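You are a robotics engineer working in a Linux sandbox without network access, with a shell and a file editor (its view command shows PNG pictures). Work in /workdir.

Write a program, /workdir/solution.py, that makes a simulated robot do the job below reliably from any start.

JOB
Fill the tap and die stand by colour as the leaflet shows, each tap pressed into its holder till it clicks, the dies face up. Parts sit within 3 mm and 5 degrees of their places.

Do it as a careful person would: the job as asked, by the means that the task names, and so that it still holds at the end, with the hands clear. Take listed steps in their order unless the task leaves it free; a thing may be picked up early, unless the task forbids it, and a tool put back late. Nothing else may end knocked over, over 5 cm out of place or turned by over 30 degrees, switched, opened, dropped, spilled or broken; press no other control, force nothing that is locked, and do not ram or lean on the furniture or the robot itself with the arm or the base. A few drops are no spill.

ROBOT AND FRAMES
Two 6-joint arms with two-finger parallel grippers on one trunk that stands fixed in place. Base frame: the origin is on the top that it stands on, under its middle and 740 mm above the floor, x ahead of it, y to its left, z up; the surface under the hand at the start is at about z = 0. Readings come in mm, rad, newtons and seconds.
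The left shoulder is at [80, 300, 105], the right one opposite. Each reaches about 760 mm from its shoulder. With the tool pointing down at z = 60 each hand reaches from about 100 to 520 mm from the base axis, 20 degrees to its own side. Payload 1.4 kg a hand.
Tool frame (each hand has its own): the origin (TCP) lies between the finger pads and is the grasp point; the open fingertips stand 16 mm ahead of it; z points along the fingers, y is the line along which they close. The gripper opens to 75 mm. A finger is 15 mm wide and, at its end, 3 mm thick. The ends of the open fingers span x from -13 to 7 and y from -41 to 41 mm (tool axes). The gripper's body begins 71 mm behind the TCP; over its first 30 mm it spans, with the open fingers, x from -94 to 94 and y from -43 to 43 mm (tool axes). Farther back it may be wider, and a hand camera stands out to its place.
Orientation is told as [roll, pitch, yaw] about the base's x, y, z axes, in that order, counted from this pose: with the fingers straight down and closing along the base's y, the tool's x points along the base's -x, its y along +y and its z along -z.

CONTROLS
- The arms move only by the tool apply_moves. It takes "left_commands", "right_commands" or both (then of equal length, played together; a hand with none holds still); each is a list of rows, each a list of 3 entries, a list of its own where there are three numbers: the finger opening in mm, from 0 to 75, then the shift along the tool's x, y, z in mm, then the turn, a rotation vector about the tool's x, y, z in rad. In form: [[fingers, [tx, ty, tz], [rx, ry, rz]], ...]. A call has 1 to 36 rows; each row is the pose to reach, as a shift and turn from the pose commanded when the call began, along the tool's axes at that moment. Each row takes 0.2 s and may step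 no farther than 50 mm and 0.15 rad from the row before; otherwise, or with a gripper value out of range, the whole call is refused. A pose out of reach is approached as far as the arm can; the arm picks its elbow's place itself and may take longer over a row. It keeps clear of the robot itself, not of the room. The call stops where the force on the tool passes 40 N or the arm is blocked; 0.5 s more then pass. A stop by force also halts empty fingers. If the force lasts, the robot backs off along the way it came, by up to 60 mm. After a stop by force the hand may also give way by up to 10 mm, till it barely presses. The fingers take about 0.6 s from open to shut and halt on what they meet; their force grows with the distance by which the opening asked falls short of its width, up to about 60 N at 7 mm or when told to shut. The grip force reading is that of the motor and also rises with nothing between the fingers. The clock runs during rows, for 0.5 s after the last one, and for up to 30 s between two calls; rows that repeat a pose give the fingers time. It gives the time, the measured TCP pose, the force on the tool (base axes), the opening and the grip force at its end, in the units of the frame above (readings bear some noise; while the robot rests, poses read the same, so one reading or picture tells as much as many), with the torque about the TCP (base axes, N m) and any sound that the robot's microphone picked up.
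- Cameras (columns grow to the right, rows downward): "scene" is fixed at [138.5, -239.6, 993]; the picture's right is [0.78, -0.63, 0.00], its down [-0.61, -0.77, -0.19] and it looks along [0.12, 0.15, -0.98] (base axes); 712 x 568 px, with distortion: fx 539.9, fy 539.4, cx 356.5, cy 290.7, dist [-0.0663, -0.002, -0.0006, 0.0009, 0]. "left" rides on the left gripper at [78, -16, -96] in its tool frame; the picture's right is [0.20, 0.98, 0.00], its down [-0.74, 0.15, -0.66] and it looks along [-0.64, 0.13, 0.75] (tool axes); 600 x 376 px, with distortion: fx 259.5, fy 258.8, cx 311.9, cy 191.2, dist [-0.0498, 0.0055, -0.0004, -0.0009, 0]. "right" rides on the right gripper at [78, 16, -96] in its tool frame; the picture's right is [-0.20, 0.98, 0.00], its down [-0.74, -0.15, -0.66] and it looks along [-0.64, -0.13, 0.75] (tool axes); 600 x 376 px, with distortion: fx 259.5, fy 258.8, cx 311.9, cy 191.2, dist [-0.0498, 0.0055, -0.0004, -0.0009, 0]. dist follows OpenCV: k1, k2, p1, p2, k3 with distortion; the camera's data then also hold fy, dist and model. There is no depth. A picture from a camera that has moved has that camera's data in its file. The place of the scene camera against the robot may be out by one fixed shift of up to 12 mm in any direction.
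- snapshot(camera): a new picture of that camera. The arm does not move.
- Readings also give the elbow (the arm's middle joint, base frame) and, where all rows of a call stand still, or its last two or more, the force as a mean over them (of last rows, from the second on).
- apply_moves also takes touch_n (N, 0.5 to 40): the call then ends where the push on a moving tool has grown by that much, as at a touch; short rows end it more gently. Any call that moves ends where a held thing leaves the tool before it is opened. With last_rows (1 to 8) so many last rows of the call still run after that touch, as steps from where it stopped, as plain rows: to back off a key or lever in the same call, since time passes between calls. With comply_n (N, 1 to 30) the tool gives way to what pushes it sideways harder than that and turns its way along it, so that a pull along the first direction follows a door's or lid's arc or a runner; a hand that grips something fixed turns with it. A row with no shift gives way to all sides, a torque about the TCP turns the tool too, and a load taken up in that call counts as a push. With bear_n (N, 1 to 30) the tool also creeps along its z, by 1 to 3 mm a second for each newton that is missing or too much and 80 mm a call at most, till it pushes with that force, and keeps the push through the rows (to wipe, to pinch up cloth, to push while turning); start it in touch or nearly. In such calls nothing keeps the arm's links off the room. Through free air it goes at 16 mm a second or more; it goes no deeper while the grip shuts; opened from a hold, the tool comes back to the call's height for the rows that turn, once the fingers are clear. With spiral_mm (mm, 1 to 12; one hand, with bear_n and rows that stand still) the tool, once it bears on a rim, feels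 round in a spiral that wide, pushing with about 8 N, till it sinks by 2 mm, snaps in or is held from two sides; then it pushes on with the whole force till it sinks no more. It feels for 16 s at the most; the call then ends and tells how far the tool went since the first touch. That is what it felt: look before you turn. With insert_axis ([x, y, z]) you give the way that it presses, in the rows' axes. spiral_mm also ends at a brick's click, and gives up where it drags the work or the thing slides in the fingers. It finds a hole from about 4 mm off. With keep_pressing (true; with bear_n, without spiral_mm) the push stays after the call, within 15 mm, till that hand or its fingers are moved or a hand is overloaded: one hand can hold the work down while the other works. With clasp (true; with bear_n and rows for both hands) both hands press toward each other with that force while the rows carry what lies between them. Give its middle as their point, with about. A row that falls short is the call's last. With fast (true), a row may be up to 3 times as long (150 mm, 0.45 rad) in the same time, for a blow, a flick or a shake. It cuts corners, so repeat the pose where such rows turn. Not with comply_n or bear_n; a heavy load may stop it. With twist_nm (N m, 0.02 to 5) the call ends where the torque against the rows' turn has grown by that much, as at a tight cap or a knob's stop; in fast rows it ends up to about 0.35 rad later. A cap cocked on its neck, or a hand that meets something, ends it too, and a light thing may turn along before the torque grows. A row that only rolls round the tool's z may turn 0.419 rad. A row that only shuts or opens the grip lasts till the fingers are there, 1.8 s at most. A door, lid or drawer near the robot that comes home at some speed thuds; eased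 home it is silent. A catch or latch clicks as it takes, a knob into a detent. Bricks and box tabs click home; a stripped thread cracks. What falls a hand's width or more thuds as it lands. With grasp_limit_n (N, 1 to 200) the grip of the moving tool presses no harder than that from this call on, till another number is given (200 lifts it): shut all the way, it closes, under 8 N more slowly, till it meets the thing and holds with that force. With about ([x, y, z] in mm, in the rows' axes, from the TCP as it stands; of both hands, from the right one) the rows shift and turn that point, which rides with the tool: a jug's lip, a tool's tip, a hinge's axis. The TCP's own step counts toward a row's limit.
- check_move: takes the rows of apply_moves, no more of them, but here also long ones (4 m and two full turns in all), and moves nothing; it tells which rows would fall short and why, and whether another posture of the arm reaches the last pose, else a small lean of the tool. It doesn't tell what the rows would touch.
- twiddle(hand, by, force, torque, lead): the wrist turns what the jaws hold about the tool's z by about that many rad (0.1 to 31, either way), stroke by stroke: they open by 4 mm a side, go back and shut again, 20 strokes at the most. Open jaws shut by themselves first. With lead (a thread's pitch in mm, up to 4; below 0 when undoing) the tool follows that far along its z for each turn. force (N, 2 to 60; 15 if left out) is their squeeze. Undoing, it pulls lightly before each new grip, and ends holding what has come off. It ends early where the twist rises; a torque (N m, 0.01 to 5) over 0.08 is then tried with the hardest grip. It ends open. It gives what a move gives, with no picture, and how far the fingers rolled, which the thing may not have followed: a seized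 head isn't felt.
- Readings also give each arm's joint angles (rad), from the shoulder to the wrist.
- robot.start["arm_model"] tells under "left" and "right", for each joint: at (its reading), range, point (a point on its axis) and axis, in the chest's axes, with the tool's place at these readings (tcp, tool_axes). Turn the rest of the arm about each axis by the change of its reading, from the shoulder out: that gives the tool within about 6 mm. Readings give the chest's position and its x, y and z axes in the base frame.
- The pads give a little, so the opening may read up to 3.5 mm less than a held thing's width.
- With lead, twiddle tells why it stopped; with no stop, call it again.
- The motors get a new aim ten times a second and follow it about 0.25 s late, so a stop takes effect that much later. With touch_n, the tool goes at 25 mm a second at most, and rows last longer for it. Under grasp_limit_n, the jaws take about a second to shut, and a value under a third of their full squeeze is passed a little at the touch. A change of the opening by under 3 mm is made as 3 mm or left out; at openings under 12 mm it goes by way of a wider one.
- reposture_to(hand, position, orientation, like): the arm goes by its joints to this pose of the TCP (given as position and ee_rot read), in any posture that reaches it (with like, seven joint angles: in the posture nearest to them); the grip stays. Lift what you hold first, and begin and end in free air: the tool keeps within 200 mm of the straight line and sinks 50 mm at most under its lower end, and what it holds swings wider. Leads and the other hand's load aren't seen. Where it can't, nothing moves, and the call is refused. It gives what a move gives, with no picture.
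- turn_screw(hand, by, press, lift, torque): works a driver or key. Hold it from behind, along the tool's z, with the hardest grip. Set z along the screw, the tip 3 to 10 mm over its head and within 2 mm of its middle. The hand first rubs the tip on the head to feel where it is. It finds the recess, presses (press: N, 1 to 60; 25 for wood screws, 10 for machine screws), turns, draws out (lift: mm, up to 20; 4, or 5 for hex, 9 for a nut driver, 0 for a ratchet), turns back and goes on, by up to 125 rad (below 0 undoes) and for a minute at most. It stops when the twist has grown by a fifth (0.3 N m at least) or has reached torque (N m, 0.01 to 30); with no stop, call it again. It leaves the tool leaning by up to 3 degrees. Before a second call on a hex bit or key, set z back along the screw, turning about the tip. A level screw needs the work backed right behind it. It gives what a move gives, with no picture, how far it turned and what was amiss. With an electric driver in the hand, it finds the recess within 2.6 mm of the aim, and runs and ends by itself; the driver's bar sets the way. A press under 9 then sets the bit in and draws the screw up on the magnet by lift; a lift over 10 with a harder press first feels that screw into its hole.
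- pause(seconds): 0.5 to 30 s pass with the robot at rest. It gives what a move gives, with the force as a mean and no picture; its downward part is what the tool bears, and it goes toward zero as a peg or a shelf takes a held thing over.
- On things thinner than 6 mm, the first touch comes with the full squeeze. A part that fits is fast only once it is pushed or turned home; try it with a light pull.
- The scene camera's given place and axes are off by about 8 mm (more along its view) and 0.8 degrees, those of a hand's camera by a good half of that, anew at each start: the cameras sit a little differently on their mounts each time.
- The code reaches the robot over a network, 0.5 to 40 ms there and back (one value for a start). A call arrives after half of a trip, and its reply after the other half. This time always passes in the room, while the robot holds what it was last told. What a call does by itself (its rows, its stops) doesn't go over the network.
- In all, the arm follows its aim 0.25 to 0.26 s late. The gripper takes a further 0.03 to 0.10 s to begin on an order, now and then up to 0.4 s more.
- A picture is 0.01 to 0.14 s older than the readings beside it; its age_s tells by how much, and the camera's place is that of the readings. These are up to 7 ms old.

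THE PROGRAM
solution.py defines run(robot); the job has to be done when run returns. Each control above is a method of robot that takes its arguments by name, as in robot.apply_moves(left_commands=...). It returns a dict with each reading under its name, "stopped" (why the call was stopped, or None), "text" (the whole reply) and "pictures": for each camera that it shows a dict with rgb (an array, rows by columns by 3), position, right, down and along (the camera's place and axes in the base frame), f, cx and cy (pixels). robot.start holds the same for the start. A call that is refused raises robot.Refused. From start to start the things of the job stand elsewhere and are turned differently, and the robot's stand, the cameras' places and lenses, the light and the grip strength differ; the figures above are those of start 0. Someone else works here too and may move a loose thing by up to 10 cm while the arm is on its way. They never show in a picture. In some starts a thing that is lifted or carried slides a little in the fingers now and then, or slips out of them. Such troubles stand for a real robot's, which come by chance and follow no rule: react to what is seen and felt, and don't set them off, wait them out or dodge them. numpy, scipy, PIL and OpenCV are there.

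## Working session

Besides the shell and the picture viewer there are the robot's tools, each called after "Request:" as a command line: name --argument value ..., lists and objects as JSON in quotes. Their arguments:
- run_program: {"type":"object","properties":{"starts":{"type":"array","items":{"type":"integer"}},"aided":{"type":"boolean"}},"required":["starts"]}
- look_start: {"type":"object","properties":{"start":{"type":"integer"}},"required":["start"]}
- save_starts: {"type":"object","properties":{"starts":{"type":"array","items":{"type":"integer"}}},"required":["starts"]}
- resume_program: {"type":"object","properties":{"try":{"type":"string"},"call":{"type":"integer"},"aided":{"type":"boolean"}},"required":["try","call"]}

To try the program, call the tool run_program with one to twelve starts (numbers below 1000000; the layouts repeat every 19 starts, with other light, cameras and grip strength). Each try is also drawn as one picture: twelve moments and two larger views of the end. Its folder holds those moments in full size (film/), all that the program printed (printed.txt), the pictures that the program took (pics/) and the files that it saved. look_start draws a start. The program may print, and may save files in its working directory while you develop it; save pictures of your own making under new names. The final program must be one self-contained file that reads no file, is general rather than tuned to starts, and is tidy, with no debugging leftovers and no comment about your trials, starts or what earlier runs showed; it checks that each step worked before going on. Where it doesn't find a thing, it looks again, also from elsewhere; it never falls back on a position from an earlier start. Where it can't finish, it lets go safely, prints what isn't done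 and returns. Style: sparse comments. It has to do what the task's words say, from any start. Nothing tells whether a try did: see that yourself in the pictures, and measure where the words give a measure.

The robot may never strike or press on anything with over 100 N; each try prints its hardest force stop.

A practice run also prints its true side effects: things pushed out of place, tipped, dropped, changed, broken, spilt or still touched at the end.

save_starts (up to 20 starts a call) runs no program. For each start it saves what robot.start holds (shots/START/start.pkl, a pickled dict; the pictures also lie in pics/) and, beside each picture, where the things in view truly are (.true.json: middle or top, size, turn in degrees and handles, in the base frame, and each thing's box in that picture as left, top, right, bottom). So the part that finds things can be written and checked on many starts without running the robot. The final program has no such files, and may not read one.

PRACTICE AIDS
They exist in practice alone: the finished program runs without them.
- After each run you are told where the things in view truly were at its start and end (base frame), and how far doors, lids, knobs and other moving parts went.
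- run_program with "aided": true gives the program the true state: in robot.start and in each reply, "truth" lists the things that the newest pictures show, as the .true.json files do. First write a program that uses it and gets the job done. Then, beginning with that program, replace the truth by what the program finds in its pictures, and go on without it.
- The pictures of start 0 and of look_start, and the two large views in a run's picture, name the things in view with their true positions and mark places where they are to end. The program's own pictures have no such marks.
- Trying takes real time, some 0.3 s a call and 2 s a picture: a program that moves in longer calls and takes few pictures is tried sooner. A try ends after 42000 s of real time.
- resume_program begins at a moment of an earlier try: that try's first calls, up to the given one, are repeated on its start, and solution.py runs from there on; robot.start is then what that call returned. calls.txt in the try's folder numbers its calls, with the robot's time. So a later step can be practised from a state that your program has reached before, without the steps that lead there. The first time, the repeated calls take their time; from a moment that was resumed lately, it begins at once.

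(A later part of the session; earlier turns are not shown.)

```bash
cd /workdir && cat src/a_geom.py src/b_vision.py
```

```text
import functools
import itertools

import cv2
import numpy as np
from scipy import ndimage
from scipy.spatial.transform import Rotation

UP = np.array([0.0, 0.0, 1.0])
DOWN = np.diag([-1.0, 1.0, -1.0])
COLOURS = ("yellow", "red", "green", "blue")


# ---------------------------------------------------------------- geometry

def unit(v):
    return v / np.maximum(np.linalg.norm(v, axis=-1, keepdims=True), 1e-9)


def cross(a, b):
    a, b = np.asarray(a), np.asarray(b)
    return a[..., [1, 2, 0]] * b[..., [2, 0, 1]] - a[..., [2, 0, 1]] * b[..., [1, 2, 0]]


def norm(v):
    return np.linalg.norm(v, axis=-1)


def rot(v):
    return cv2.Rodrigues(np.asarray(v, float))[0]


def rotvec(R):
    return Rotation.from_matrix(R).as_rotvec()


def pose(R=None, p=(0, 0, 0)):
    T = np.eye(4)
    if R is not None:
        T[:3, :3] = R
    T[:3, 3] = p
    return T


def inv(T):
    return pose(T[:3, :3].T, -T[:3, :3].T @ T[:3, 3])


def at(T, P):
    return np.asarray(P, float) @ T[:3, :3].T + T[:3, 3]


def shifted(T, d):
    return pose(T[:3, :3], T[:3, 3] + d)


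def nudged(T, x):
    return T @ pose(rot(x[:3]), x[3:6])


def flat(x, y, z=0.0, yaw=0.0):
    return pose(rot(UP * yaw), (x, y, z))


def tool_rot(yaw, tilt):
    """Fingers closing level, leaning by tilt towards the heading yaw."""
    return rot(UP * yaw) @ rot([0, -tilt, 0]) @ DOWN


def turn_onto(a, b):
    c = cross(a, b)
    return rot(unit(c) * np.arctan2(np.linalg.norm(c), a @ b))


def angle(a, b):
    return np.degrees(np.arctan2(np.linalg.norm(cross(a, b)), a @ b))


def between(A, B, f):
    return pose(rot(rotvec(B[:3, :3] @ A[:3, :3].T) * f) @ A[:3, :3], A[:3, 3] * (1 - f) + B[:3, 3] * f)


def wrap(a):
    return (a + np.pi) % (2 * np.pi) - np.pi


JOINTS = [0, 1, 3, 4, 5, 6]


class Chain:
    """Kinematics of one arm, referred to its upright posture."""
    ZERO = np.array([0, 0, 0, 0, np.pi / 2, 0])

    def __init__(self, model, chest):
        self.limits = np.array(model["range"])[JOINTS]
        self.zero = np.array(model["at"])[JOINTS]
        self.point = np.array(model["point"])[JOINTS] + chest
        self.axis = unit(np.array(model["axis"])[JOINTS])
        self.tool = pose(Rotation.from_matrix(np.array(model["tool_axes"]).T).as_matrix(), model["tcp"] + chest)
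        tool, self.point, axis = self.links(self.ZERO)
        self.zero, self.axis, self.tool = self.ZERO, np.round(axis), pose(None, tool[:3, 3])
        self.base = self.point[0, :2].copy()
        self.point[:, 1] = self.tool[1, 3] = self.base[1]
        self.wrist = np.array([self.point[5, 0], self.base[1], self.point[4, 2]])

    def links(self, q):
        T, points, axes = np.eye(4), [], []
        for p, a, turn in zip(self.point, self.axis, q - self.zero):
            points.append(at(T, p))
            axes.append(T[:3, :3] @ a)
            R = rot(a * turn)
            T = T @ pose(R, p - R @ p)
        return T @ self.tool, np.array(points), np.array(axes)

    def frames(self, Q):
        """Each link's displacement from the upright posture, for many postures at once."""
        T, out = np.eye(4), []
        for p, a, turn in zip(self.point, self.axis, (Q - self.zero).T):
            K, M = cross(np.eye(3), a), np.tile(np.eye(4), (len(Q), 1, 1))
            M[:, :3, :3] += np.sin(turn)[:, None, None] * K + (1 - np.cos(turn))[:, None, None] * (K @ K)
            M[:, :3, 3] = p - M[:, :3, :3] @ p
            T = T @ M
            out.append(T)
        return out

    def fk(self, q):
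        return self.links(q)[0]

    def jacobian(self, q, point=(0, 0, 0)):
        T, points, axes = self.links(q)
        return np.vstack([cross(axes, at(T, point) - points).T, axes.T])

    def ik(self, T):
        R, P = T[:3, :3], self.point
        W = T[:3, 3] - R @ (self.tool[:3, 3] - self.wrist)
        heading = np.arctan2(W[1] - self.base[1], W[0] - self.base[0])
        R = rot(-UP * heading) @ R
        pitch = np.arctan2(R[0, 2], R[2, 2]) % (2 * np.pi)
        lean, roll = -np.arcsin(np.clip(R[1, 2], -1, 1)), np.arctan2(R[1, 0], R[1, 1])
        upper, fore, hand = (complex(d[2], d[0]) for d in (P[2] - P[1], P[3] - P[2], self.wrist - P[3]))
        goal = complex(W[2] - P[1, 2], np.hypot(*(W[:2] - self.base)) - P[1, 0] + P[0, 0]) - hand * np.exp(1j * pitch)
        c = (abs(goal) ** 2 - abs(upper) ** 2 - abs(fore) ** 2) / (2 * abs(upper) * abs(fore))
        if abs(c) > 1:
            return None
        elbow = np.arccos(c) - np.angle(fore / upper)
        shoulder = np.angle(goal / (upper + fore * np.exp(1j * elbow)))
        return self.ZERO + np.array([heading * self.axis[0, 2], shoulder, elbow, pitch - shoulder - elbow,
                                     lean * self.axis[4, 0], roll * self.axis[5, 2]])

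    def margin(self, q):
        return -1.0 if q is None else min((q - self.limits[:, 0]).min(), (self.limits[:, 1] - q).min())

    def weight(self, q):
        """Rough gravity torque on each joint, N m."""
        T, points, axes = self.links(q)
        masses = ((1, 1.2, points[1:3].mean(0)), (2, 1.0, points[2:4].mean(0)), (3, 0.45, points[4]),
                  (5, 0.9, at(T, (-35, 0, -100))))
        lever = np.array([sum(m * (p - points[j]) for last, m, p in masses if last >= j) for j in range(6)])
        return -9.81e-3 * (lever[:, 1] * axes[:, 0] - lever[:, 0] * axes[:, 1])


# ---------------------------------------------------------------- pictures

YELLOW, RED, GREEN, BLUE, TABLE, WOOD, STEEL, LIGHT = range(8)


def ramp(x, a, b):
    return np.clip((x - a) / (b - a), 0, 1)


def colour_maps(rgb):
    """Per pixel, how much it looks like each material, after white balance."""
    log, value = np.log(rgb + 8), rgb.max(2)
    rg, gb = log[..., 0] - log[..., 1], log[..., 1] - log[..., 2]
    neutral = (np.abs(rg) < 0.16) & (np.abs(gb - 0.05) < 0.17) & (gb - rg < 0.3) & (value > 80) & (value < 245)
    cast = (np.median(rg[neutral]), np.median(gb[neutral])) if neutral.sum() > 1000 else (0, 0.06)
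    rg, gb, lit = rg - float(cast[0]), gb - float(cast[1]), ramp(value, 14, 28)
    yellow = ramp(gb - 1.4 * np.abs(rg), 0.1, 0.8)
    red = ramp(rg - 0.45 * np.maximum(gb, 0), 0.05, 0.55)
    green = ramp(np.minimum(-rg, 1.5 * gb), 0.4, 0.9)
    blue = ramp(-rg - gb - 2 * np.maximum(gb, 0), 0.15, 0.9)
    table = ramp(np.minimum(-rg, 2 * gb), 0.06, 0.16) * (1 - green)
    wood = ramp(np.minimum(rg, gb), 0.1, 0.27) * ramp(np.maximum(red, yellow), 0.8, 0.3)
    steel = ramp(np.hypot(rg, gb), 0.24, 0.08) * ramp(value, 45, 70)
    return np.array([m * lit for m in (yellow, red, green, blue, table, wood, steel)] + [log.mean(2) * 1.5], np.float32)


def sample(image, uv, smooth=cv2.INTER_LINEAR):
    shape = uv.shape[:-1]
    uv = np.clip(uv, -3e4, 3e4).astype(np.float32).reshape(-1, shape[-1], 2)
    out = cv2.remap(image, uv, None, smooth, borderMode=cv2.BORDER_REPLICATE)
    return out.reshape(shape + image.shape[2:])


class View:
    """One picture with the pose of its camera."""

    def __init__(self, picture):
        self.rgb = cv2.GaussianBlur(np.asarray(picture["rgb"], np.float32), (0, 0), 0.7)
        self.maps = colour_maps(self.rgb)
        self.size = np.array(self.rgb.shape[1::-1])
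        self.focal = np.array([picture["f"], picture.get("fy", picture["f"])], float)
        self.centre = np.array([picture["cx"], picture["cy"]], float)
        self.dist = np.array(picture.get("dist", np.zeros(5)), float)
        axes = np.array([picture["right"], picture["down"], picture["along"]], float).T
        self.T = pose(Rotation.from_matrix(axes).as_matrix(), picture["position"])
        self.open = np.ones(self.rgb.shape[:2], np.uint8)
        self.source, self.state, self.plan = None, None, (None,)

    @property
    def eye(self):
        return self.T[:3, 3]

    def project(self, P, T=None):
        T = self.T if T is None else T
        X = (np.asarray(P, float) - T[:3, 3]) @ T[:3, :3]
        z = np.maximum(X[..., 2], 1e-3)
        x, y = X[..., 0] / z, X[..., 1] / z
        r2 = np.minimum(x * x + y * y, 4)
        k1, k2, p1, p2, k3 = self.dist
        g = 1 + r2 * (k1 + r2 * (k2 + r2 * k3))
        return np.stack([x * g + 2 * p1 * x * y + p2 * (r2 + 2 * x * x),
                         y * g + 2 * p2 * x * y + p1 * (r2 + 2 * y * y)], -1) * self.focal + self.centre

    def rays(self, uv):
        K = np.array([[self.focal[0], 0, self.centre[0]], [0, self.focal[1], self.centre[1]], [0, 0, 1]])
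        xy = cv2.undistortPoints(np.asarray(uv, float).reshape(-1, 1, 2), K, self.dist).reshape(-1, 2)
        return unit(np.c_[xy, np.ones(len(xy))]) @ self.T[:3, :3].T

    def on_plane(self, uv, z):
        d = self.rays(uv)
        return self.eye + d * ((z - self.eye[2]) / np.minimum(d[:, 2], -1e-3))[:, None]

    def sees(self, uv, border=3):
        ok = ((uv >= border) & (uv < self.size - 1 - border)).all(-1)
        ij = np.where(ok[..., None], uv, 0).round().astype(int)
        return ok & (self.open[ij[..., 1], ij[..., 0]] > 0)

    def kind_at(self, kind, uv):
        uv = np.clip(uv, 0, self.size - 1.001)
        uv[..., 1] += kind * self.size[1]
        return sample(self.maps.reshape(-1, self.size[0]), uv)

    def scale(self, p):
        """Pixels per millimetre at a point."""
        return self.focal[0] / max((p - self.eye) @ self.T[:3, 2], 20.0)


# ---------------------------------------------------------------- shapes

def edges(P, along, out, kind, side=1):
    """Rows of edge samples: point, tangent, outward way, material, and the side it lies on."""
    rows = np.empty((len(P), 11))
    rows[:, :3], rows[:, 3:6], rows[:, 6:9], rows[:, 9], rows[:, 10] = P, along, out, kind, side
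    return rows


def line(a, b, out, kind, n, side=1):
    a, b = np.array(a, float), np.array(b, float)
    f = 0.1 + 0.8 * np.arange(n)[:, None] / max(n - 1, 1)
    return edges(a + (b - a) * f, unit(b - a), out, kind, side)


@functools.cache
def spokes(n):
    a = (np.arange(n) + 0.5) * 2 * np.pi / n
    out = np.c_[np.cos(a), np.sin(a), np.zeros(n)]
    return out, cross(UP, out)


def circle(centre, r, kind, n, side=1):
    out, along = spokes(n)
    return edges(centre + r * out, along, out, kind, side)


def rectangle(centre, hx, hy, kind, nx, ny):
    c = np.array(centre, float)
    return np.vstack([line(c + (s * hx, -hy, 0), c + (s * hx, hy, 0), (s, 0, 0), kind, ny) for s in (1, -1)]
                     + [line(c + (-hx, s * hy, 0), c + (hx, s * hy, 0), (0, s, 0), kind, nx) for s in (1, -1)])


def limbs(eye, r, z0, z1, kind, n):
    spread = np.arccos(min(r / max(np.hypot(eye[0], eye[1]), 1e-6), 1.0))
    if spread < 0.5:
        return np.zeros((0, 11))
    rows = []
    for a in np.arctan2(eye[1], eye[0]) + np.array([spread, -spread]):
        out = np.array([np.cos(a), np.sin(a), 0])
        rows.append(line(r * out + UP * z0, r * out + UP * z1, out, kind, n))
    return np.vstack(rows)


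def facing(rows, eye):
    return ((eye - rows[:, :3]) * rows[:, 6:9]).sum(1) > 0


def blocked(P, eye, r, z0, z1):
    """Whether an upright cylinder lies between the points and the eye."""
    d = eye - P
    a, b = np.maximum((d[:, :2] ** 2).sum(1), 1e-9), (P[:, :2] * d[:, :2]).sum(1)
    disc = b * b - a * ((P[:, :2] ** 2).sum(1) - r * r)
    root = np.sqrt(np.maximum(disc, 0))
    dz = np.where(np.abs(d[:, 2]) < 1e-6, 1e-6, d[:, 2])
    t0, t1 = (z0 - P[:, 2]) / dz, (z1 - P[:, 2]) / dz
    first = np.maximum(np.maximum((-b - root) / a, np.minimum(t0, t1)), 0)
    return (disc > 0) & (first < np.minimum(np.minimum((-b + root) / a, np.maximum(t0, t1)), 1))


def drum(eye, r, z0, z1, kind, n, m, side=1):
    """The silhouette of a cylinder."""
    rows = [limbs(eye, r, z0, z1, kind, m)]
    for z, way in ((z1, 1), (z0, -1)):
        rim = circle(UP * z, r, kind, n)
        rows.append(rim[facing(rim, eye) != ((eye[2] - z) * way > 0)])
        rows[-1][:, 8] = way
    rows = np.vstack(rows)
    rows[:, 10] = side
    return rows


def stripe(eye, r, z0, z1, kind, n):
    """Both edges of a painted band, where it faces the eye."""
    rows = []
    for z, way in ((z1, 1), (z0, -1)):
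        rim = circle(UP * z, r, kind, n)
        rim = rim[(unit(eye - rim[:, :3]) * rim[:, 6:9]).sum(1) > 0.35]
        rim[:, 6:9] = UP * way
        rows.append(rim)
    return np.vstack(rows)


PAD = np.array([0.0, 0.0, 12.0])


def toe(tilt):
    """How far the fingertips reach below the pad's point."""
    return 4 * np.cos(tilt) + 6 * abs(np.sin(tilt))


class Part:
    """A round part, with its origin in the middle of its foot."""

    def __init__(self, colour):
        self.colour, self.name = colour, COLOURS[colour] + " " + type(self).__name__.lower()

    def visible(self, rows, eye):
        rows = np.vstack(rows)
        for r, z0, z1 in self.solids:
            rows = rows[~blocked(rows[:, :3], eye, r - 0.5, z0 + 0.5, z1 - 0.5)]
        return rows


class Die(Part):
    rest, depth = 0.0, 4.0

    def __init__(self, colour):
        super().__init__(colour)
        self.radius, self.height = ((15, 11), (19, 14), (22.5, 18), (27.5, 22))[colour]
        self.solids = [(self.radius, 0, self.height)]
        self.weight = 6.3e-5 * np.pi * self.radius ** 2 * self.height
        self.spot = STEEL, self.height, np.array([0.65, 0.9, 1.15, 1.5]) * self.radius
        self.place = np.array([-17.5, Stand.COLUMNS[colour], Stand.height - self.depth])
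        self.k = np.array([0.5, 0.4, 0.0, 0.0, 1.0, 2.0, 0.1])

    def hold(self, tilt):
        return PAD, (3.5, 5, 6.5, 8)[self.colour] + toe(tilt)

    def outline(self, eye):
        r, h, k = self.radius, self.height, self.k
        way = np.sign(eye[2] - h / 2)
        far = circle(UP * (h / 2 + way * (h / 2 - k[0])), r - k[1], STEEL, 48)
        near = circle(UP * (h / 2 + way * (h / 2 - k[4])), r - k[2], LIGHT, 48)
        return np.vstack([far[~facing(far, eye)], near[facing(near, eye)],
                          stripe(eye, r + k[6], h / 2 + k[3] - k[5], h / 2 + k[3] + k[5], self.colour, 32)])


class Holder(Part):
    radius, height, weight, rest, depth = 19.0, 46.0, 1.5, 0.0, 20.0
    solids = [(12.2, 0, 20), (18.9, 21, 38.5), (13, 38.5, 45.4)]

    def __init__(self, colour):
        super().__init__(colour)
        self.spot = colour, 28.0, np.array([0, 17, 32, 45])
        self.place = np.array([42.5, Stand.COLUMNS[colour], Stand.height - self.depth])
        self.k = np.array([18.95, 21.3, 38.4, 13.0, 45.3, 12.2, 0.5])

    def hold(self, tilt):
        return PAD, 24 + toe(tilt)

    def outline(self, eye):
        k = self.k
        nose = drum(eye, k[3], 41, k[4], STEEL, 32, 0)
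        stub = drum(eye, k[5], k[6], 19, LIGHT, 24, 5, -1)
        return self.visible([drum(eye, k[0], k[1], k[2], self.colour, 40, 6), nose[nose[:, 2] > 44], stub[stub[:, 2] < 18.5]], eye)


class Tap(Part):
    rest, depth = 5.0, 30.0

    def __init__(self, colour):
        super().__init__(colour)
        self.radius, self.shank, self.height = ((5, 4.9, 88), (7, 5.5, 98), (8.5, 7, 112), (10.5, 7.9, 118))[colour]
        self.solids = [(self.shank, 0, self.height - 32), (self.radius, self.height - 32, self.height)]
        self.weight = 7.5e-5 * np.pi * self.shank ** 2 * self.height
        self.spot = colour, 57.0, np.array([0, 4, 16, 26])
        self.place = np.array([42.5, Stand.COLUMNS[colour], Stand.height - Holder.depth + Holder.height - self.depth])
        self.k = np.array([self.shank + 0.15, 49.3, 54.9, self.shank])

    def hold(self, tilt):
        return np.array([-2.0, 0, 3]), self.height - 12

    def outline(self, eye):
        r, z0, z1, shank = self.k
        sides = limbs(eye, shank, 26, 46, LIGHT, 6)
        sides[:, 10] = 0
        return np.vstack([stripe(eye, r, z0, z1, self.colour, 24), limbs(eye, r, z0 + 0.5, z1 - 0.5, self.colour, 4), sides])


class Stand:
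    COLUMNS = (102.0, 37.0, -30.0, -102.0)
    name, solids, height, half = "stand", (), 26.0, np.array([69.2, 140.1])

    def label(self, colour):
        return np.array([-57.15, self.COLUMNS[colour], self.height])

    def outline(self, eye):
        rim = rectangle(UP * self.height, *self.half, WOOD, 16, 32)
        rows = [rim[~facing(rim, eye)]]
        for colour, y in enumerate(self.COLUMNS):
            rows += [circle((42.45, y, self.height), 12.85, LIGHT, 20, -1), rectangle(self.label(colour), 8.2, 22.2, colour, 3, 8)]
        return np.vstack(rows)


# ---------------------------------------------------------------- edge fitting

def pixel_normals(view, T, rows):
    p = view.project(at(T, rows[:, :3]))
    t = unit(view.project(at(T, rows[:, :3] + 0.3 * rows[:, 3:6])) - p)
    n = np.c_[t[:, 1], -t[:, 0]]
    way = ((view.project(at(T, rows[:, :3] + 0.3 * rows[:, 6:9])) - p) * n).sum(1)
    return p, n * np.where(way < 0, -1, 1)[:, None]


def exposed(view, shape, T, others=()):
    rows = shape.outline(at(inv(T), view.eye))
    P = at(T, rows[:, :3])
    keep = view.sees(view.project(P))
    for other, where in others:
        if isinstance(shape, Part) and norm(cross(where[:3, 3] - T[:3, 3], unit(view.eye - T[:3, 3]))) > other.height + shape.height + 30:
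            continue
        back = inv(where)
        for r, z0, z1 in other.solids:
            keep &= ~blocked(at(back, P), at(back, view.eye), r + 2, z0 - 1, z1 + 2)
    return rows[keep], keep.mean() if len(keep) else 0.0


def contrast(view, rows, p, n, step):
    """How well the pixels p separate each sample's material from its surroundings, 0 to 1."""
    kind, side = rows[:, 9].astype(int), rows[:, 10]
    rise = view.kind_at(kind, p - step * n) - view.kind_at(kind, p + step * n)
    return np.clip(np.where(side == 0, np.abs(rise), side * rise), 0, 1)


def trace(view, T, rows, reach):
    p, n = pixel_normals(view, T, rows)
    s = np.arange(-reach - 1, reach + 1.01, 0.5)
    G = p + n * s[:, None, None]
    colour = sample(view.rgb, G, cv2.INTER_CUBIC)
    slope, s = np.linalg.norm(colour[2:] - colour[:-2], axis=-1), s[1:-1]
    fitting = contrast(view, rows, G[1:-1], n, 1.5)
    peak = (slope[1:-1] >= slope[:-2]) & (slope[1:-1] >= slope[2:])
    merit = (np.sqrt(slope) * fitting * np.exp(-0.5 * (s[:, None] / reach) ** 2))[1:-1] * peak
    j, i = merit.argmax(0) + 1, np.arange(len(p))
    a, b, c = slope[j - 1, i], slope[j, i], slope[j + 1, i]
    offset = s[j] + 0.25 * np.clip((a - c) / np.minimum(a - 2 * b + c, -1e-6), -1, 1)
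    weight = ramp(fitting[j, i], 0.08, 0.3) * ramp(b, 2, 6) * (merit.max(0) > 0)
    return p + n * offset[:, None], n, weight


def best_shift(view, shape, T, shifts, others=(), step=2.0):
    rows = exposed(view, shape, T, others)[0]
    if len(rows) < 8:
        return T
    n = pixel_normals(view, T, rows)[1]
    p = view.project(at(T, rows[:, :3]) + shifts[:, None])
    score = (np.sqrt(contrast(view, rows, p, n, step)) * view.sees(p)).mean(1)
    far = np.linalg.norm(shifts, axis=1)
    return shifted(T, shifts[np.argmax(score - 0.03 * far / far.max())])


def disc(radius, step):
    g = np.arange(-int(radius / step), int(radius / step) + 1) * step
    P = np.stack(np.meshgrid(g, g, [0.0]), -1).reshape(-1, 3)
    return P[np.linalg.norm(P, axis=1) <= radius]


class Fit:
    """Pose of a shape from its edges in a picture; spread is the prior's sigma in the shape's own axes."""

    def __init__(self, view, shape, T, spread, others=(), reaches=(5, 3, 2)):
        spread = np.asarray(spread, float)
        prior = np.linalg.inv(np.diag(spread ** 2) if spread.ndim == 1 else spread)
        start, x = T, np.zeros(6)
        self.T, self.info, self.support, self.count, self.shown = T, np.zeros((6, 6)), 0.0, 0, 0.0
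        self.view, self.camera, self.shape = view, view.T, shape
        for reach in reaches:
            rows, self.shown = exposed(view, shape, self.T, others)
            if len(rows) < 8:
                self.support = self.count = 0.0
                return
            q, n, w = trace(view, self.T, rows, reach)
            P, sigma = rows[:, :3], 0.4 * np.sqrt(max(len(rows) / 25, 1))
            for _ in range(4):
                p = view.project(at(self.T, P + 1e-4 * np.eye(4, 3, -1)[:, None]))
                e, slope = ((p[0] - q) * n).sum(1), ((p[1:] - p[0]) * n).sum(2).T * 1e4
                A = np.hstack([cross(P, slope), slope])
                k = w / (1 + (e / (0.25 * reach)) ** 2) / sigma ** 2
                self.info = A.T @ (A * k[:, None])
                x = x - np.linalg.solve(self.info + prior, A.T @ (k * e) + prior @ x)
                self.T = nudged(start, x)
            good = (np.abs(((view.project(at(self.T, P)) - q) * n).sum(1)) < 1.0) * w
            self.support, self.count = good.mean(), good.sum()
        self.cov = np.linalg.inv(self.info + prior)


class Fingers:
    """Outline of the two fingers in the tool frame."""
    INNER = np.array([[6, 0, 16], [-4.7, 0, 16.2], [-14.2, 0, 6], [-21.9, 0, -4], [-31.7, 0, -18], [-41.8, 0, -32]])
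    OUTER = np.array([[6, 2.6, 16], [6.7, 7, -11.5], [7.2, 19.2, -42]])

    def __init__(self, gap):
        self.gap = gap

    def outline(self, eye):
        rows = []
        for s in (1, -1):
            inner, outer = (V * (1, s, 1) + (0, s * self.gap / 2, 0) for V in (self.INNER, self.OUTER))
            rows += [line(a, b, (-1, -s, 1), LIGHT, n, -1) for a, b, n in zip(inner, inner[1:], (4, 5, 5, 6, 6))]
            rows += [line(a, b, (0, s, 0), LIGHT, n, -1) for a, b, n in zip(outer, outer[1:], (12, 18))]
            rows.append(line(inner[0], outer[0], UP, LIGHT, 2, -1))
        return np.vstack(rows)

    def hulls(self):
        tip = [(x, y, 16) for x in (6, -5) for y in (0, 2.6)]
        waist = [(x, y, -11.5) for x in (7, -28) for y in (0, 7)]
        root = [(x, y, z) for x, z in ((7, -42), (5, -54), (-15, -80), (-60, -55)) for y in (0, 26)]
        parts = [np.array(V) * (1, s, 1) + (0, s * self.gap / 2, 0) for V in (tip + waist, waist + root) for s in (1, -1)]
        wide = max(self.gap / 2 + 28, 52)
        return parts + [np.array([(x, y, z) for x in (-8, -90) for y in (-wide, wide) for z in (-60, -110)])]

    def balls(self):
        out = []
        for z, back, thick in ((14.5, -5, 3), (7, -13, 4), (-3, -21, 6), (-14, -29, 9), (-28, -39, 14), (-44, -52, 20), (-60, -70, 26)):
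            r = thick / 2
            for x in np.linspace(back + r, 7 - r, int((7 - back) / (r + 8)) + 1):
                out += [(x, s * (self.gap / 2 + r), z, r) for s in (1, -1)]
        return out


# ---------------------------------------------------------------- searching a picture

FIELD = np.mgrid[-70:740:3, -720:460:3, 0:1].astype(float)[..., 0].transpose(1, 2, 0)


def annulus(inner, outer):
    g = np.arange(-int(outer / 3), int(outer / 3) + 1) * 3
    d = np.hypot(*np.meshgrid(g, g))
    K = ((d >= inner) & (d <= outer)).astype(np.float32)
    return K / K.sum()


def spots(view, kind, z, radii, count=3, allowed=True):
    """Places at height z where the picture shows a patch of one material, of about the given size."""
    key = z, view.T.tobytes()
    if view.plan[0] != key:
        P = FIELD + UP * z
        uv, ahead = view.project(P), (P - view.eye) @ view.T[:3, 2]
        view.plan = key, uv, view.sees(uv) & (ahead > 0.55 * np.linalg.norm(P - view.eye, axis=-1)) & (view.focal[0] > 0.4 * ahead)
    plan = sample(view.maps[kind], view.plan[1]) * view.plan[2]
    score = cv2.filter2D(plan, -1, annulus(*radii[:2])) - cv2.filter2D(plan, -1, annulus(*radii[2:]))
    i, j = np.nonzero((score >= cv2.dilate(score, np.ones((9, 9)))) & (score > 0.2) & allowed)
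    out = []
    for p in FIELD[i, j][np.argsort(-score[i, j])]:
        if len(out) < count and all(np.linalg.norm(p - o) > 20 for o in out):
            out.append(p)
    return out


def find_stand(view, stand):
    """The stand's best fit in a picture, starting from pairs of its labels."""
    labels = [spots(view, c, stand.height, (0, 8, 32, 45), 5) for c in range(4)]
    guesses = []
    for a, b in itertools.combinations(range(4), 2):
        for p, q in itertools.product(labels[a], labels[b]):
            if 0.75 < np.linalg.norm(p - q) / (stand.COLUMNS[a] - stand.COLUMNS[b]) < 1.3:
                T = flat(0, 0, 0, np.arctan2(q[0] - p[0], p[1] - q[1]))
                T = shifted(T, (p + q - at(T, stand.label(a) + stand.label(b))) * (0.5, 0.5, 0))
                uv = view.project(at(T, [(x, y, stand.height) for x in (-30, 0, 20) for y in range(-120, 121, 30)]))
                near = sum(any(np.linalg.norm((at(T, stand.label(c)) - p)[:2]) < 22 for p in labels[c]) for c in range(4))
                guesses.append((near + 4 * (view.kind_at(WOOD, uv) * view.sees(uv)).mean(), T))
    fits = []
    for merit, T in sorted(guesses, key=lambda g: -g[0])[:3]:
        T = Fit(view, stand, T, [0.05] * 3 + [15] * 3, reaches=(10, 8, 5)).T
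        fits.append(Fit(view, stand, T, [0.05] * 3 + [15] * 3))
    return max(fits, key=lambda f: f.count, default=None)
```

```bash
cd /workdir && cat src/c_arm.py src/d_space.py
```

```text
# ---------------------------------------------------------------- the arms

class Camera:
    """The fixed camera, with the error of its given pose."""

    def __init__(self):
        self.x = np.zeros(6)
        self.mean, self.info = np.zeros(6), np.diag(1 / np.array([0.012] * 3 + [9, 9, 14]) ** 2)

    def camera(self, state):
        return nudged(state, self.x)

    def sensitivity(self, state, p):
        return rigid_sensitivity(self.camera(state), p)


def rigid_sensitivity(T, p):
    """Turn, and shift at p, per turn and shift along the axes of T."""
    R = T[:3, :3]
    return np.block([[R, np.zeros((3, 3))], [cross(R.T, p - T[:3, 3]).T, R]])


class Hand:
    """Where a hand truly is: joint offsets, sag and backlash, and the camera's seat, all learnt from pictures."""

    def __init__(self, start, side):
        self.side = side
        self.chain = Chain(start["arm_model"][side], np.array(start["chest position"], float))
        self.x, self.mean = np.zeros(19), np.zeros(19)
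        self.info = np.diag(1 / np.array([0.03] * 6 + [0.002, 0.002, 0.01, 0.01, 0.01, 0.01] + [0.003] + [0.008] * 3 + [4, 4, 6]) ** 2)
        reading = pose(Rotation.from_euler("xyz", start[side + "_ee_rot"]).as_matrix() @ DOWN, start[side + "_position"])
        self.seat = inv(reading) @ View(start["pictures"][side]).T

    @property
    def mount(self):
        return nudged(self.seat, self.x[13:])

    def terms(self, q, way):
        weight = self.chain.weight(q)
        return np.c_[np.eye(6), np.diag(weight - (0, 4, 5, 0, 0, 0)), np.clip(weight / 0.05 - way, -1, 1)]

    def true_joints(self, q, way):
        return q + self.terms(q, way) @ self.x[:13]

    def camera(self, state):
        return self.chain.fk(self.true_joints(*state)) @ self.mount

    def sensitivity(self, state, p):
        T, points, axes = self.chain.links(self.true_joints(*state))
        joints = np.vstack([axes.T, cross(axes, p - points).T])
        return np.c_[joints @ self.terms(*state), rigid_sensitivity(T @ self.mount, p)]

    def fit_mount(self, views):
        """Finds the camera's seat from the fingers' outline in pictures, given as (view, gap)."""
        info = np.diag(1 / np.array([0.008] * 3 + [4, 4, 6]) ** 2)
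        x = np.zeros(6)
        for view, gap in views:
            keep, view.T, view.open = (view.T, view.open), nudged(self.seat, x), np.ones_like(view.open)
            cov = np.linalg.inv(info)
            reach = 3 * np.sqrt(cov[3, 3]) + 1
            shifts = np.vstack([disc(reach, 0.8) + UP * z * reach for z in (-1, -0.5, 0, 0.5, 1)]) @ view.T[:3, :3].T
            S = rigid_sensitivity(view.T, np.zeros(3))
            fit = Fit(view, Fingers(gap), best_shift(view, Fingers(gap), np.eye(4), shifts), S @ cov @ S.T * 4)
            if fit.support > 0.45:
                seen = inv(self.seat) @ inv(fit.T) @ view.T
                gain = S.T @ fit.info @ S
                x = np.linalg.solve(info + gain, info @ x + gain @ np.r_[rotvec(seen[:3, :3]), seen[:3, 3]])
                info = info + gain
            view.T, view.open = keep
        self.x[13:] = self.mean[13:] = x
        self.info[13:, 13:] = info

    def mask(self, view, gap):
        for hull in Fingers(gap).hulls():
            uv = np.clip(view.project(hull, self.mount), -2000, 2000)
            cv2.fillConvexPoly(view.open, cv2.convexHull(uv.round().astype(np.int32)), 0)
        view.open = cv2.erode(view.open, np.ones((7, 7), np.uint8))


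class Arm(Hand):
    """Moves one arm in joint space, leading each joint by its friction and by the load."""
    STIFFNESS = np.array([80, 80, 80, 10, 10, 10]) * 1e3
    SCATTER = np.array([2, 3.5, 3.5, 3.5, 3, 3.5]) * 1e-3

    def __init__(self, robot, side):
        super().__init__(robot.start, side)
        self.robot, self.opening, self.load, self.clicked = robot, 75.0, None, False
        self.stick, self.way = np.array([6, 13, 19, 16, 14, 19]) * 1e-3, np.zeros(6)
        self.read(robot.start)
        self.aim = self.q.copy()

    def read(self, reply):
        q = np.array(reply[self.side + "_joint angles"])[JOINTS]
        T = self.chain.fk(q)
        R = Rotation.from_euler("xyz", reply[self.side + "_ee_rot"]).as_matrix() @ DOWN
        w = 1 / np.array([0.15] * 3 + [8e-4] * 3)
        miss = np.r_[reply[self.side + "_position"] - T[:3, 3], rotvec(R @ T[:3, :3].T)] * w
        A = self.chain.jacobian(q) * w[:, None]
        self.q = q + np.linalg.solve(A.T @ A + np.eye(6) / 7e-4 ** 2, A.T @ miss)
        self.gap, self.reply = reply[self.side + "_finger_gap"], reply
        self.clicked = self.clicked or "click" in reply.get("text", "").lower()

    @property
    def posture(self):
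        return self.true_joints(self.q, self.way)

    @property
    def T(self):
        return self.chain.fk(self.posture)

    def lookout(self, heading, radius, z, turn, tilt):
        heading, turn = -np.sign(self.chain.base[1]) * np.radians([heading, turn])
        p = self.chain.base + radius * np.array([np.cos(heading), np.sin(heading)])
        return pose(tool_rot(heading + turn, np.radians(tilt)), (*p, z))

    def readings_for(self, q):
        return q - self.terms(q, 0) @ self.x[:13]

    def spring(self, q, force, point):
        """The lead of the joints' aims that makes a point of the tool exert a force."""
        return self.chain.jacobian(q, point)[:3].T @ force / self.STIFFNESS

    def sag(self, q):
        return 0 if self.load is None else self.spring(q, UP * self.load[0], self.load[1])

    def send(self, aims, **options):
        limits = self.chain.limits
        aims = np.clip(aims, limits[:, 0] + 0.002, limits[:, 1] - 0.002)
        poses = [self.chain.fk(self.aim)]
        for T in map(self.chain.fk, aims):
            last = poses[-1]
            n = int(max(np.linalg.norm(T[:3, 3] - last[:3, 3]) / 48, np.linalg.norm(rotvec(T[:3, :3] @ last[:3, :3].T)) / 0.14)) + 1
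            poses += [between(last, T, (i + 1) / n) for i in range(n)]
        for i in range(0, len(poses) - 1, 36):
            steps = [inv(poses[i]) @ T for T in poses[i + 1:i + 37]]
            rows = [[self.opening, D[:3, 3].tolist(), rotvec(D[:3, :3]).tolist()] for D in steps]
            self.read(self.robot.apply_moves(**{self.side + "_commands": rows}, **options))
            if self.reply["stopped"] or "out of reach" in self.reply["text"]:
                self.aim = self.q + self.sag(self.q)
                say("STOP", self.reply["stopped"], self.reply["text"][:300])  #D
                return False
        self.aim = aims[-1]
        return True

    def follow(self, path):
        last = turn = self.q
        way, rub, aims = np.zeros(6), np.zeros(6), []
        for q in path:
            moving, sign = np.abs(q - last) > 3e-4, np.sign(q - last)
            turn = np.where(moving & (sign * way < 0), last, turn)
            way, rub = np.where(moving, sign, way), np.where(moving, sign * self.stick, rub)
            last = np.where(moving, q, last)
            aims.append(last + rub + self.sag(q))
        if not self.send(aims + aims[-1:]):
            return False
        moved = (self.q - turn) * way > 4e-3
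        surplus = (self.aim - self.q - self.sag(self.q) - way * self.stick) * moved
        self.way = np.where(moved, way, self.way)
        self.aim = self.aim - 0.35 * surplus
        self.stick = self.stick + 0.1 * np.clip(surplus * way, -0.01, 0.01)
        return True

    def run(self, corners, pace=1.0):
        """Goes through true postures along straight lines in joint space, easing into each."""
        last, path = self.q, []
        for q in map(self.readings_for, corners):
            A, B = self.chain.fk(last), self.chain.fk(q)
            length = max(np.abs(q - last).max() / 0.11, np.linalg.norm(A[:3, 3] - B[:3, 3]) / 32) / pace
            f = np.linspace(0, 1, int(length * 1.25) + 3)[1:]
            path += [last + (q - last) * x for x in 0.5 * f + 0.5 * np.sin(f * np.pi / 2)]
            last = q
        return self.follow(path)

    def slide(self, T, step=12.0):
        """Goes to a true pose along a straight line."""
        A = self.T
        n = int(max(np.linalg.norm(A[:3, 3] - T[:3, 3]) / step, np.linalg.norm(rotvec(A[:3, :3] @ T[:3, :3].T)) / 0.08)) + 1
        path = [self.chain.ik(between(A, T, f)) for f in np.linspace(0, 1, n + 1)]
        if any(q is None for q in path):
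            return False
        return self.follow([self.q + self.readings_for(q) - self.readings_for(path[0]) for q in path[1:]])

    def settle(self, point, goal, sideways, upward, along=UP, tries=8):
        """Brings a point of the tool near a goal, moving as few joints as will do; errors are measured across `along`."""
        W = np.array([[1, 0, -along[0] / along[2]], [0, 1, -along[1] / along[2]], [0, 0, sideways / upward]])
        for _ in range(tries):
            miss, J = W @ (goal - at(self.T, point)), W @ self.chain.jacobian(self.posture, point)[:3]
            if max(norm(miss[:2]), abs(miss[2])) < sideways:
                return True
            choices = []
            for joints in (list(c) for n in (1, 2, 3) for c in itertools.combinations(range(6), n)):
                A, step = J[:, joints], np.zeros(6)
                step[joints] = np.linalg.solve(A.T @ A + np.eye(len(joints)) * 20 ** 2, A.T @ miss)
                scatter = ((A * self.SCATTER[joints]) ** 2).sum()
                choices.append((norm(miss - J @ step) ** 2 + norm(20 * step) ** 2 + 0.5 * scatter, step))
            self.follow([self.q + min(choices, key=lambda c: c[0])[1]])
        return False

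    def grip(self, opening):
        self.opening = float(np.clip(opening, 0, 75))
        return self.send([self.aim] * 2)

    def balls(self, Q, gap, held=None):
        """Spheres that cover the arm, for each true posture: the held part first, then fingers, hand and links."""
        side = np.sign(self.seat[1, 3])
        hand = Fingers(gap).balls() + [(x, y, -82, 22) for x in (-73, -44, -15) for y in (-24, 0, 24)]
        hand += [(78, 16 * side, -96, 19), (48, 10 * side, -104, 14), (20, 5 * side, -108, 14), (-44, 0, -120, 38)]
        if held:
            shape, T = held
            hand = [(*at(T, p[:3]), p[3]) for p in cover(shape)] + hand
        P, frames, hand = self.chain.point, self.chain.frames(Q), np.array(hand, float)
        groups = [(5, at(self.chain.tool, hand[:, :3])), (3, P[4:5]), (2, np.linspace(P[3], P[2], 6))]
        centres = [p @ frames[j][:, :3, :3].transpose(0, 2, 1) + frames[j][:, None, :3, 3] for j, p in groups]
        return np.concatenate(centres, 1), np.r_[hand[:, 3], [40] * 7]

    def bones(self, Q):
        """The base column and the upper arm as capsules."""
        P, frames = self.chain.point, self.chain.frames(Q)
        shoulder, elbow = (frames[1][:, :3, :3] @ P[j] + frames[1][:, :3, 3] for j in (1, 2))
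        return [(np.tile(P[0] * (1, 1, 0), (len(Q), 1)), shoulder, 52), (shoulder, elbow, 36)]


def cover(shape):
    balls = []
    for r, z0, z1 in shape.solids:
        size = min(r, (z1 - z0) / 2)
        turns = np.arange(8) * np.pi / 4 if r > size + 2 else [0]
        balls += [((r - size) * np.cos(a), (r - size) * np.sin(a), z, size)
                  for z in np.linspace(z0 + size, z1 - size, int((z1 - z0) / 2 / size)) for a in turns]
    return balls


class Thing:
    """A shape at the place where it rests."""

    def __init__(self, shape, T):
        self.shape, self.T = shape, T


class Sighting:
    """A thing's pose as one picture gave it, relative to the camera."""
    FLOOR = np.array([0.004] * 3 + [0.5] * 3)

    def __init__(self, thing, fit):
        self.source, self.state, self.thing = fit.view.source, fit.view.state, thing
        self.relative = inv(fit.camera) @ fit.T
        if isinstance(thing.shape, Stand):
            self.info = np.linalg.inv(np.linalg.inv(fit.info + np.diag([1e-2] * 3 + [1e-4] * 3)) + np.diag(self.FLOOR ** 2))
        else:
            self.info = np.zeros((6, 6))
            self.info[3:, 3:] = np.linalg.inv(np.linalg.inv(fit.info[3:, 3:] * 0.5 + np.eye(3) * 1e-4) + np.eye(3) * 0.8 ** 2)


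def adjust(sightings, rounds=5):
    """Refits the cameras' errors and the things' places on the bench to all sightings."""
    sources = list({id(s.source): s.source for s in sightings}.values())
    things = list({id(s.thing): s.thing for s in sightings}.values())
    edges_at = np.cumsum([0] + [len(s.x) for s in sources] + [3] * len(things))
    span = {id(o): slice(a, b) for o, a, b in zip(sources + things, edges_at, edges_at[1:])}
    for turn in range(rounds):
        H, g = np.eye(edges_at[-1]) * 1e-6, np.zeros(edges_at[-1])
        for s in sources:
            i = span[id(s)]
            H[i, i] += s.info
            g[i] += s.info @ (s.x - s.mean)
        for s in sightings:
            seen, T = s.source.camera(s.state) @ s.relative, s.thing.T
            back = np.kron(np.eye(2), seen[:3, :3].T)
            e = back @ np.r_[rotvec(seen[:3, :3] @ T[:3, :3].T), seen[:3, 3] - T[:3, 3]]
            A = np.zeros((6, len(g)))
            A[:, span[id(s.source)]] = back @ s.source.sensitivity(s.state, seen[:3, 3])
            A[:, span[id(s.thing)]] = -back[:, [3, 4, 2]]
            s.miss, s.error = e, np.sqrt(e @ s.info @ e)
            W = s.info / (1 + (s.error / (4 + 30 * 0.3 ** turn * (rounds > 3))) ** 2)
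            H += A.T @ W @ A
            g += A.T @ W @ e
        step = -np.linalg.solve(H, g)
        for s in sources:
            s.x = s.x + step[span[id(s)]]
        for t in things:
            dx, dy, yaw = step[span[id(t)]]
            t.T = pose(rot(UP * yaw * isinstance(t.shape, Stand)) @ t.T[:3, :3], t.T[:3, 3] + (dx, dy, 0))


# ---------------------------------------------------------------- free space

class Ground:
    """Heights of whatever stands about unrecognised, from where pictures show bare bench."""
    CELL, TALL = 5.0, 400.0

    def __init__(self):
        self.grid = np.stack(np.meshgrid(np.arange(-60, 780, self.CELL), np.arange(-780, 660, self.CELL), indexing="ij"), -1)
        self.top, self.field = np.full(self.grid.shape[:2], self.TALL), None

    def carve(self, view):
        bare = cv2.morphologyEx((view.maps[TABLE] > 0.6).astype(np.uint8) & view.open, cv2.MORPH_OPEN, np.ones((5, 5), np.uint8))
        bare = cv2.erode(bare, np.ones((3, 3), np.uint8))
        for z in range(0, 150, 10):
            i, j = np.nonzero(self.top > z)
            P = np.c_[self.grid[i, j], np.full(len(i), z)]
            uv, d = view.project(P), P - view.eye
            ahead, far = d @ view.T[:3, 2], np.linalg.norm(d, axis=1)
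            ok = view.sees(uv) & (ahead > 0.55 * far) & (-d[:, 2] > 0.35 * far) & (view.focal[0] > 0.42 * ahead)
            ok[ok] = bare[tuple(uv[ok].round().astype(int).T[::-1])] > 0
            self.top[i[ok], j[ok]] = z
        self.field = None

    def explain(self, T, half, rounding, height=0):
        """Clears the footprint of something that is known by its shape."""
        inside = norm(np.maximum(np.abs((self.grid - T[:2, 3]) @ T[:2, :2]) - half, 0)) < rounding
        self.top[inside] = np.minimum(self.top[inside], height)
        self.field = None

    def near_bare(self, P, reach=35):
        far = ndimage.distance_transform_edt(ndimage.grey_closing(self.top, 3) > 0) * self.CELL
        return ndimage.map_coordinates(far, np.moveaxis((P[..., :2] - self.grid[0, 0]) / self.CELL, -1, 0), order=0, mode="nearest") < reach

    def distance(self, P):
        if self.field is None:
            top = ndimage.grey_closing(ndimage.grey_opening(self.top, 2), 3)
            # The tall things ahead are the leaflets, which lean back.
            for i in np.nonzero(self.grid[:, 0, 0] > 400)[0]:
                top[i] = np.where(top[i] < self.TALL, top[i], np.minimum(np.maximum(top[i - 1], 15) + 2.3 * self.CELL, top[i]))
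            levels = np.arange(0, 300, self.CELL)
            self.field = (ndimage.distance_transform_edt(levels >= top[..., None]) * self.CELL - self.CELL / 2).astype(np.float32)
        index = np.moveaxis((P - (*self.grid[0, 0], 0)) / self.CELL, -1, 0)
        return ndimage.map_coordinates(self.field, index, order=1, mode="nearest")


def box_distance(P, T, half, height):
    d = np.abs(at(inv(T), P) - UP * height / 2) - (*half, height / 2)
    return np.linalg.norm(np.maximum(d, 0), axis=-1) + np.minimum(d.max(-1), 0)


def part_distance(P, shape, T):
    local = at(inv(T), P)
    r, best = np.hypot(local[..., 0], local[..., 1]), np.inf
    for radius, z0, z1 in shape.solids:
        a, b = r - radius, np.abs(local[..., 2] - (z0 + z1) / 2) - (z1 - z0) / 2
        best = np.minimum(best, np.hypot(np.maximum(a, 0), np.maximum(b, 0)) + np.minimum(np.maximum(a, b), 0))
    return best


def line_distance(P, a, b):
    d = (b - a)[:, None]
    f = np.clip(((P - a[:, None]) * d).sum(-1) / (d * d).sum(-1), 0, 1)
    return np.linalg.norm(P - a[:, None] - f[..., None] * d, axis=-1)
```

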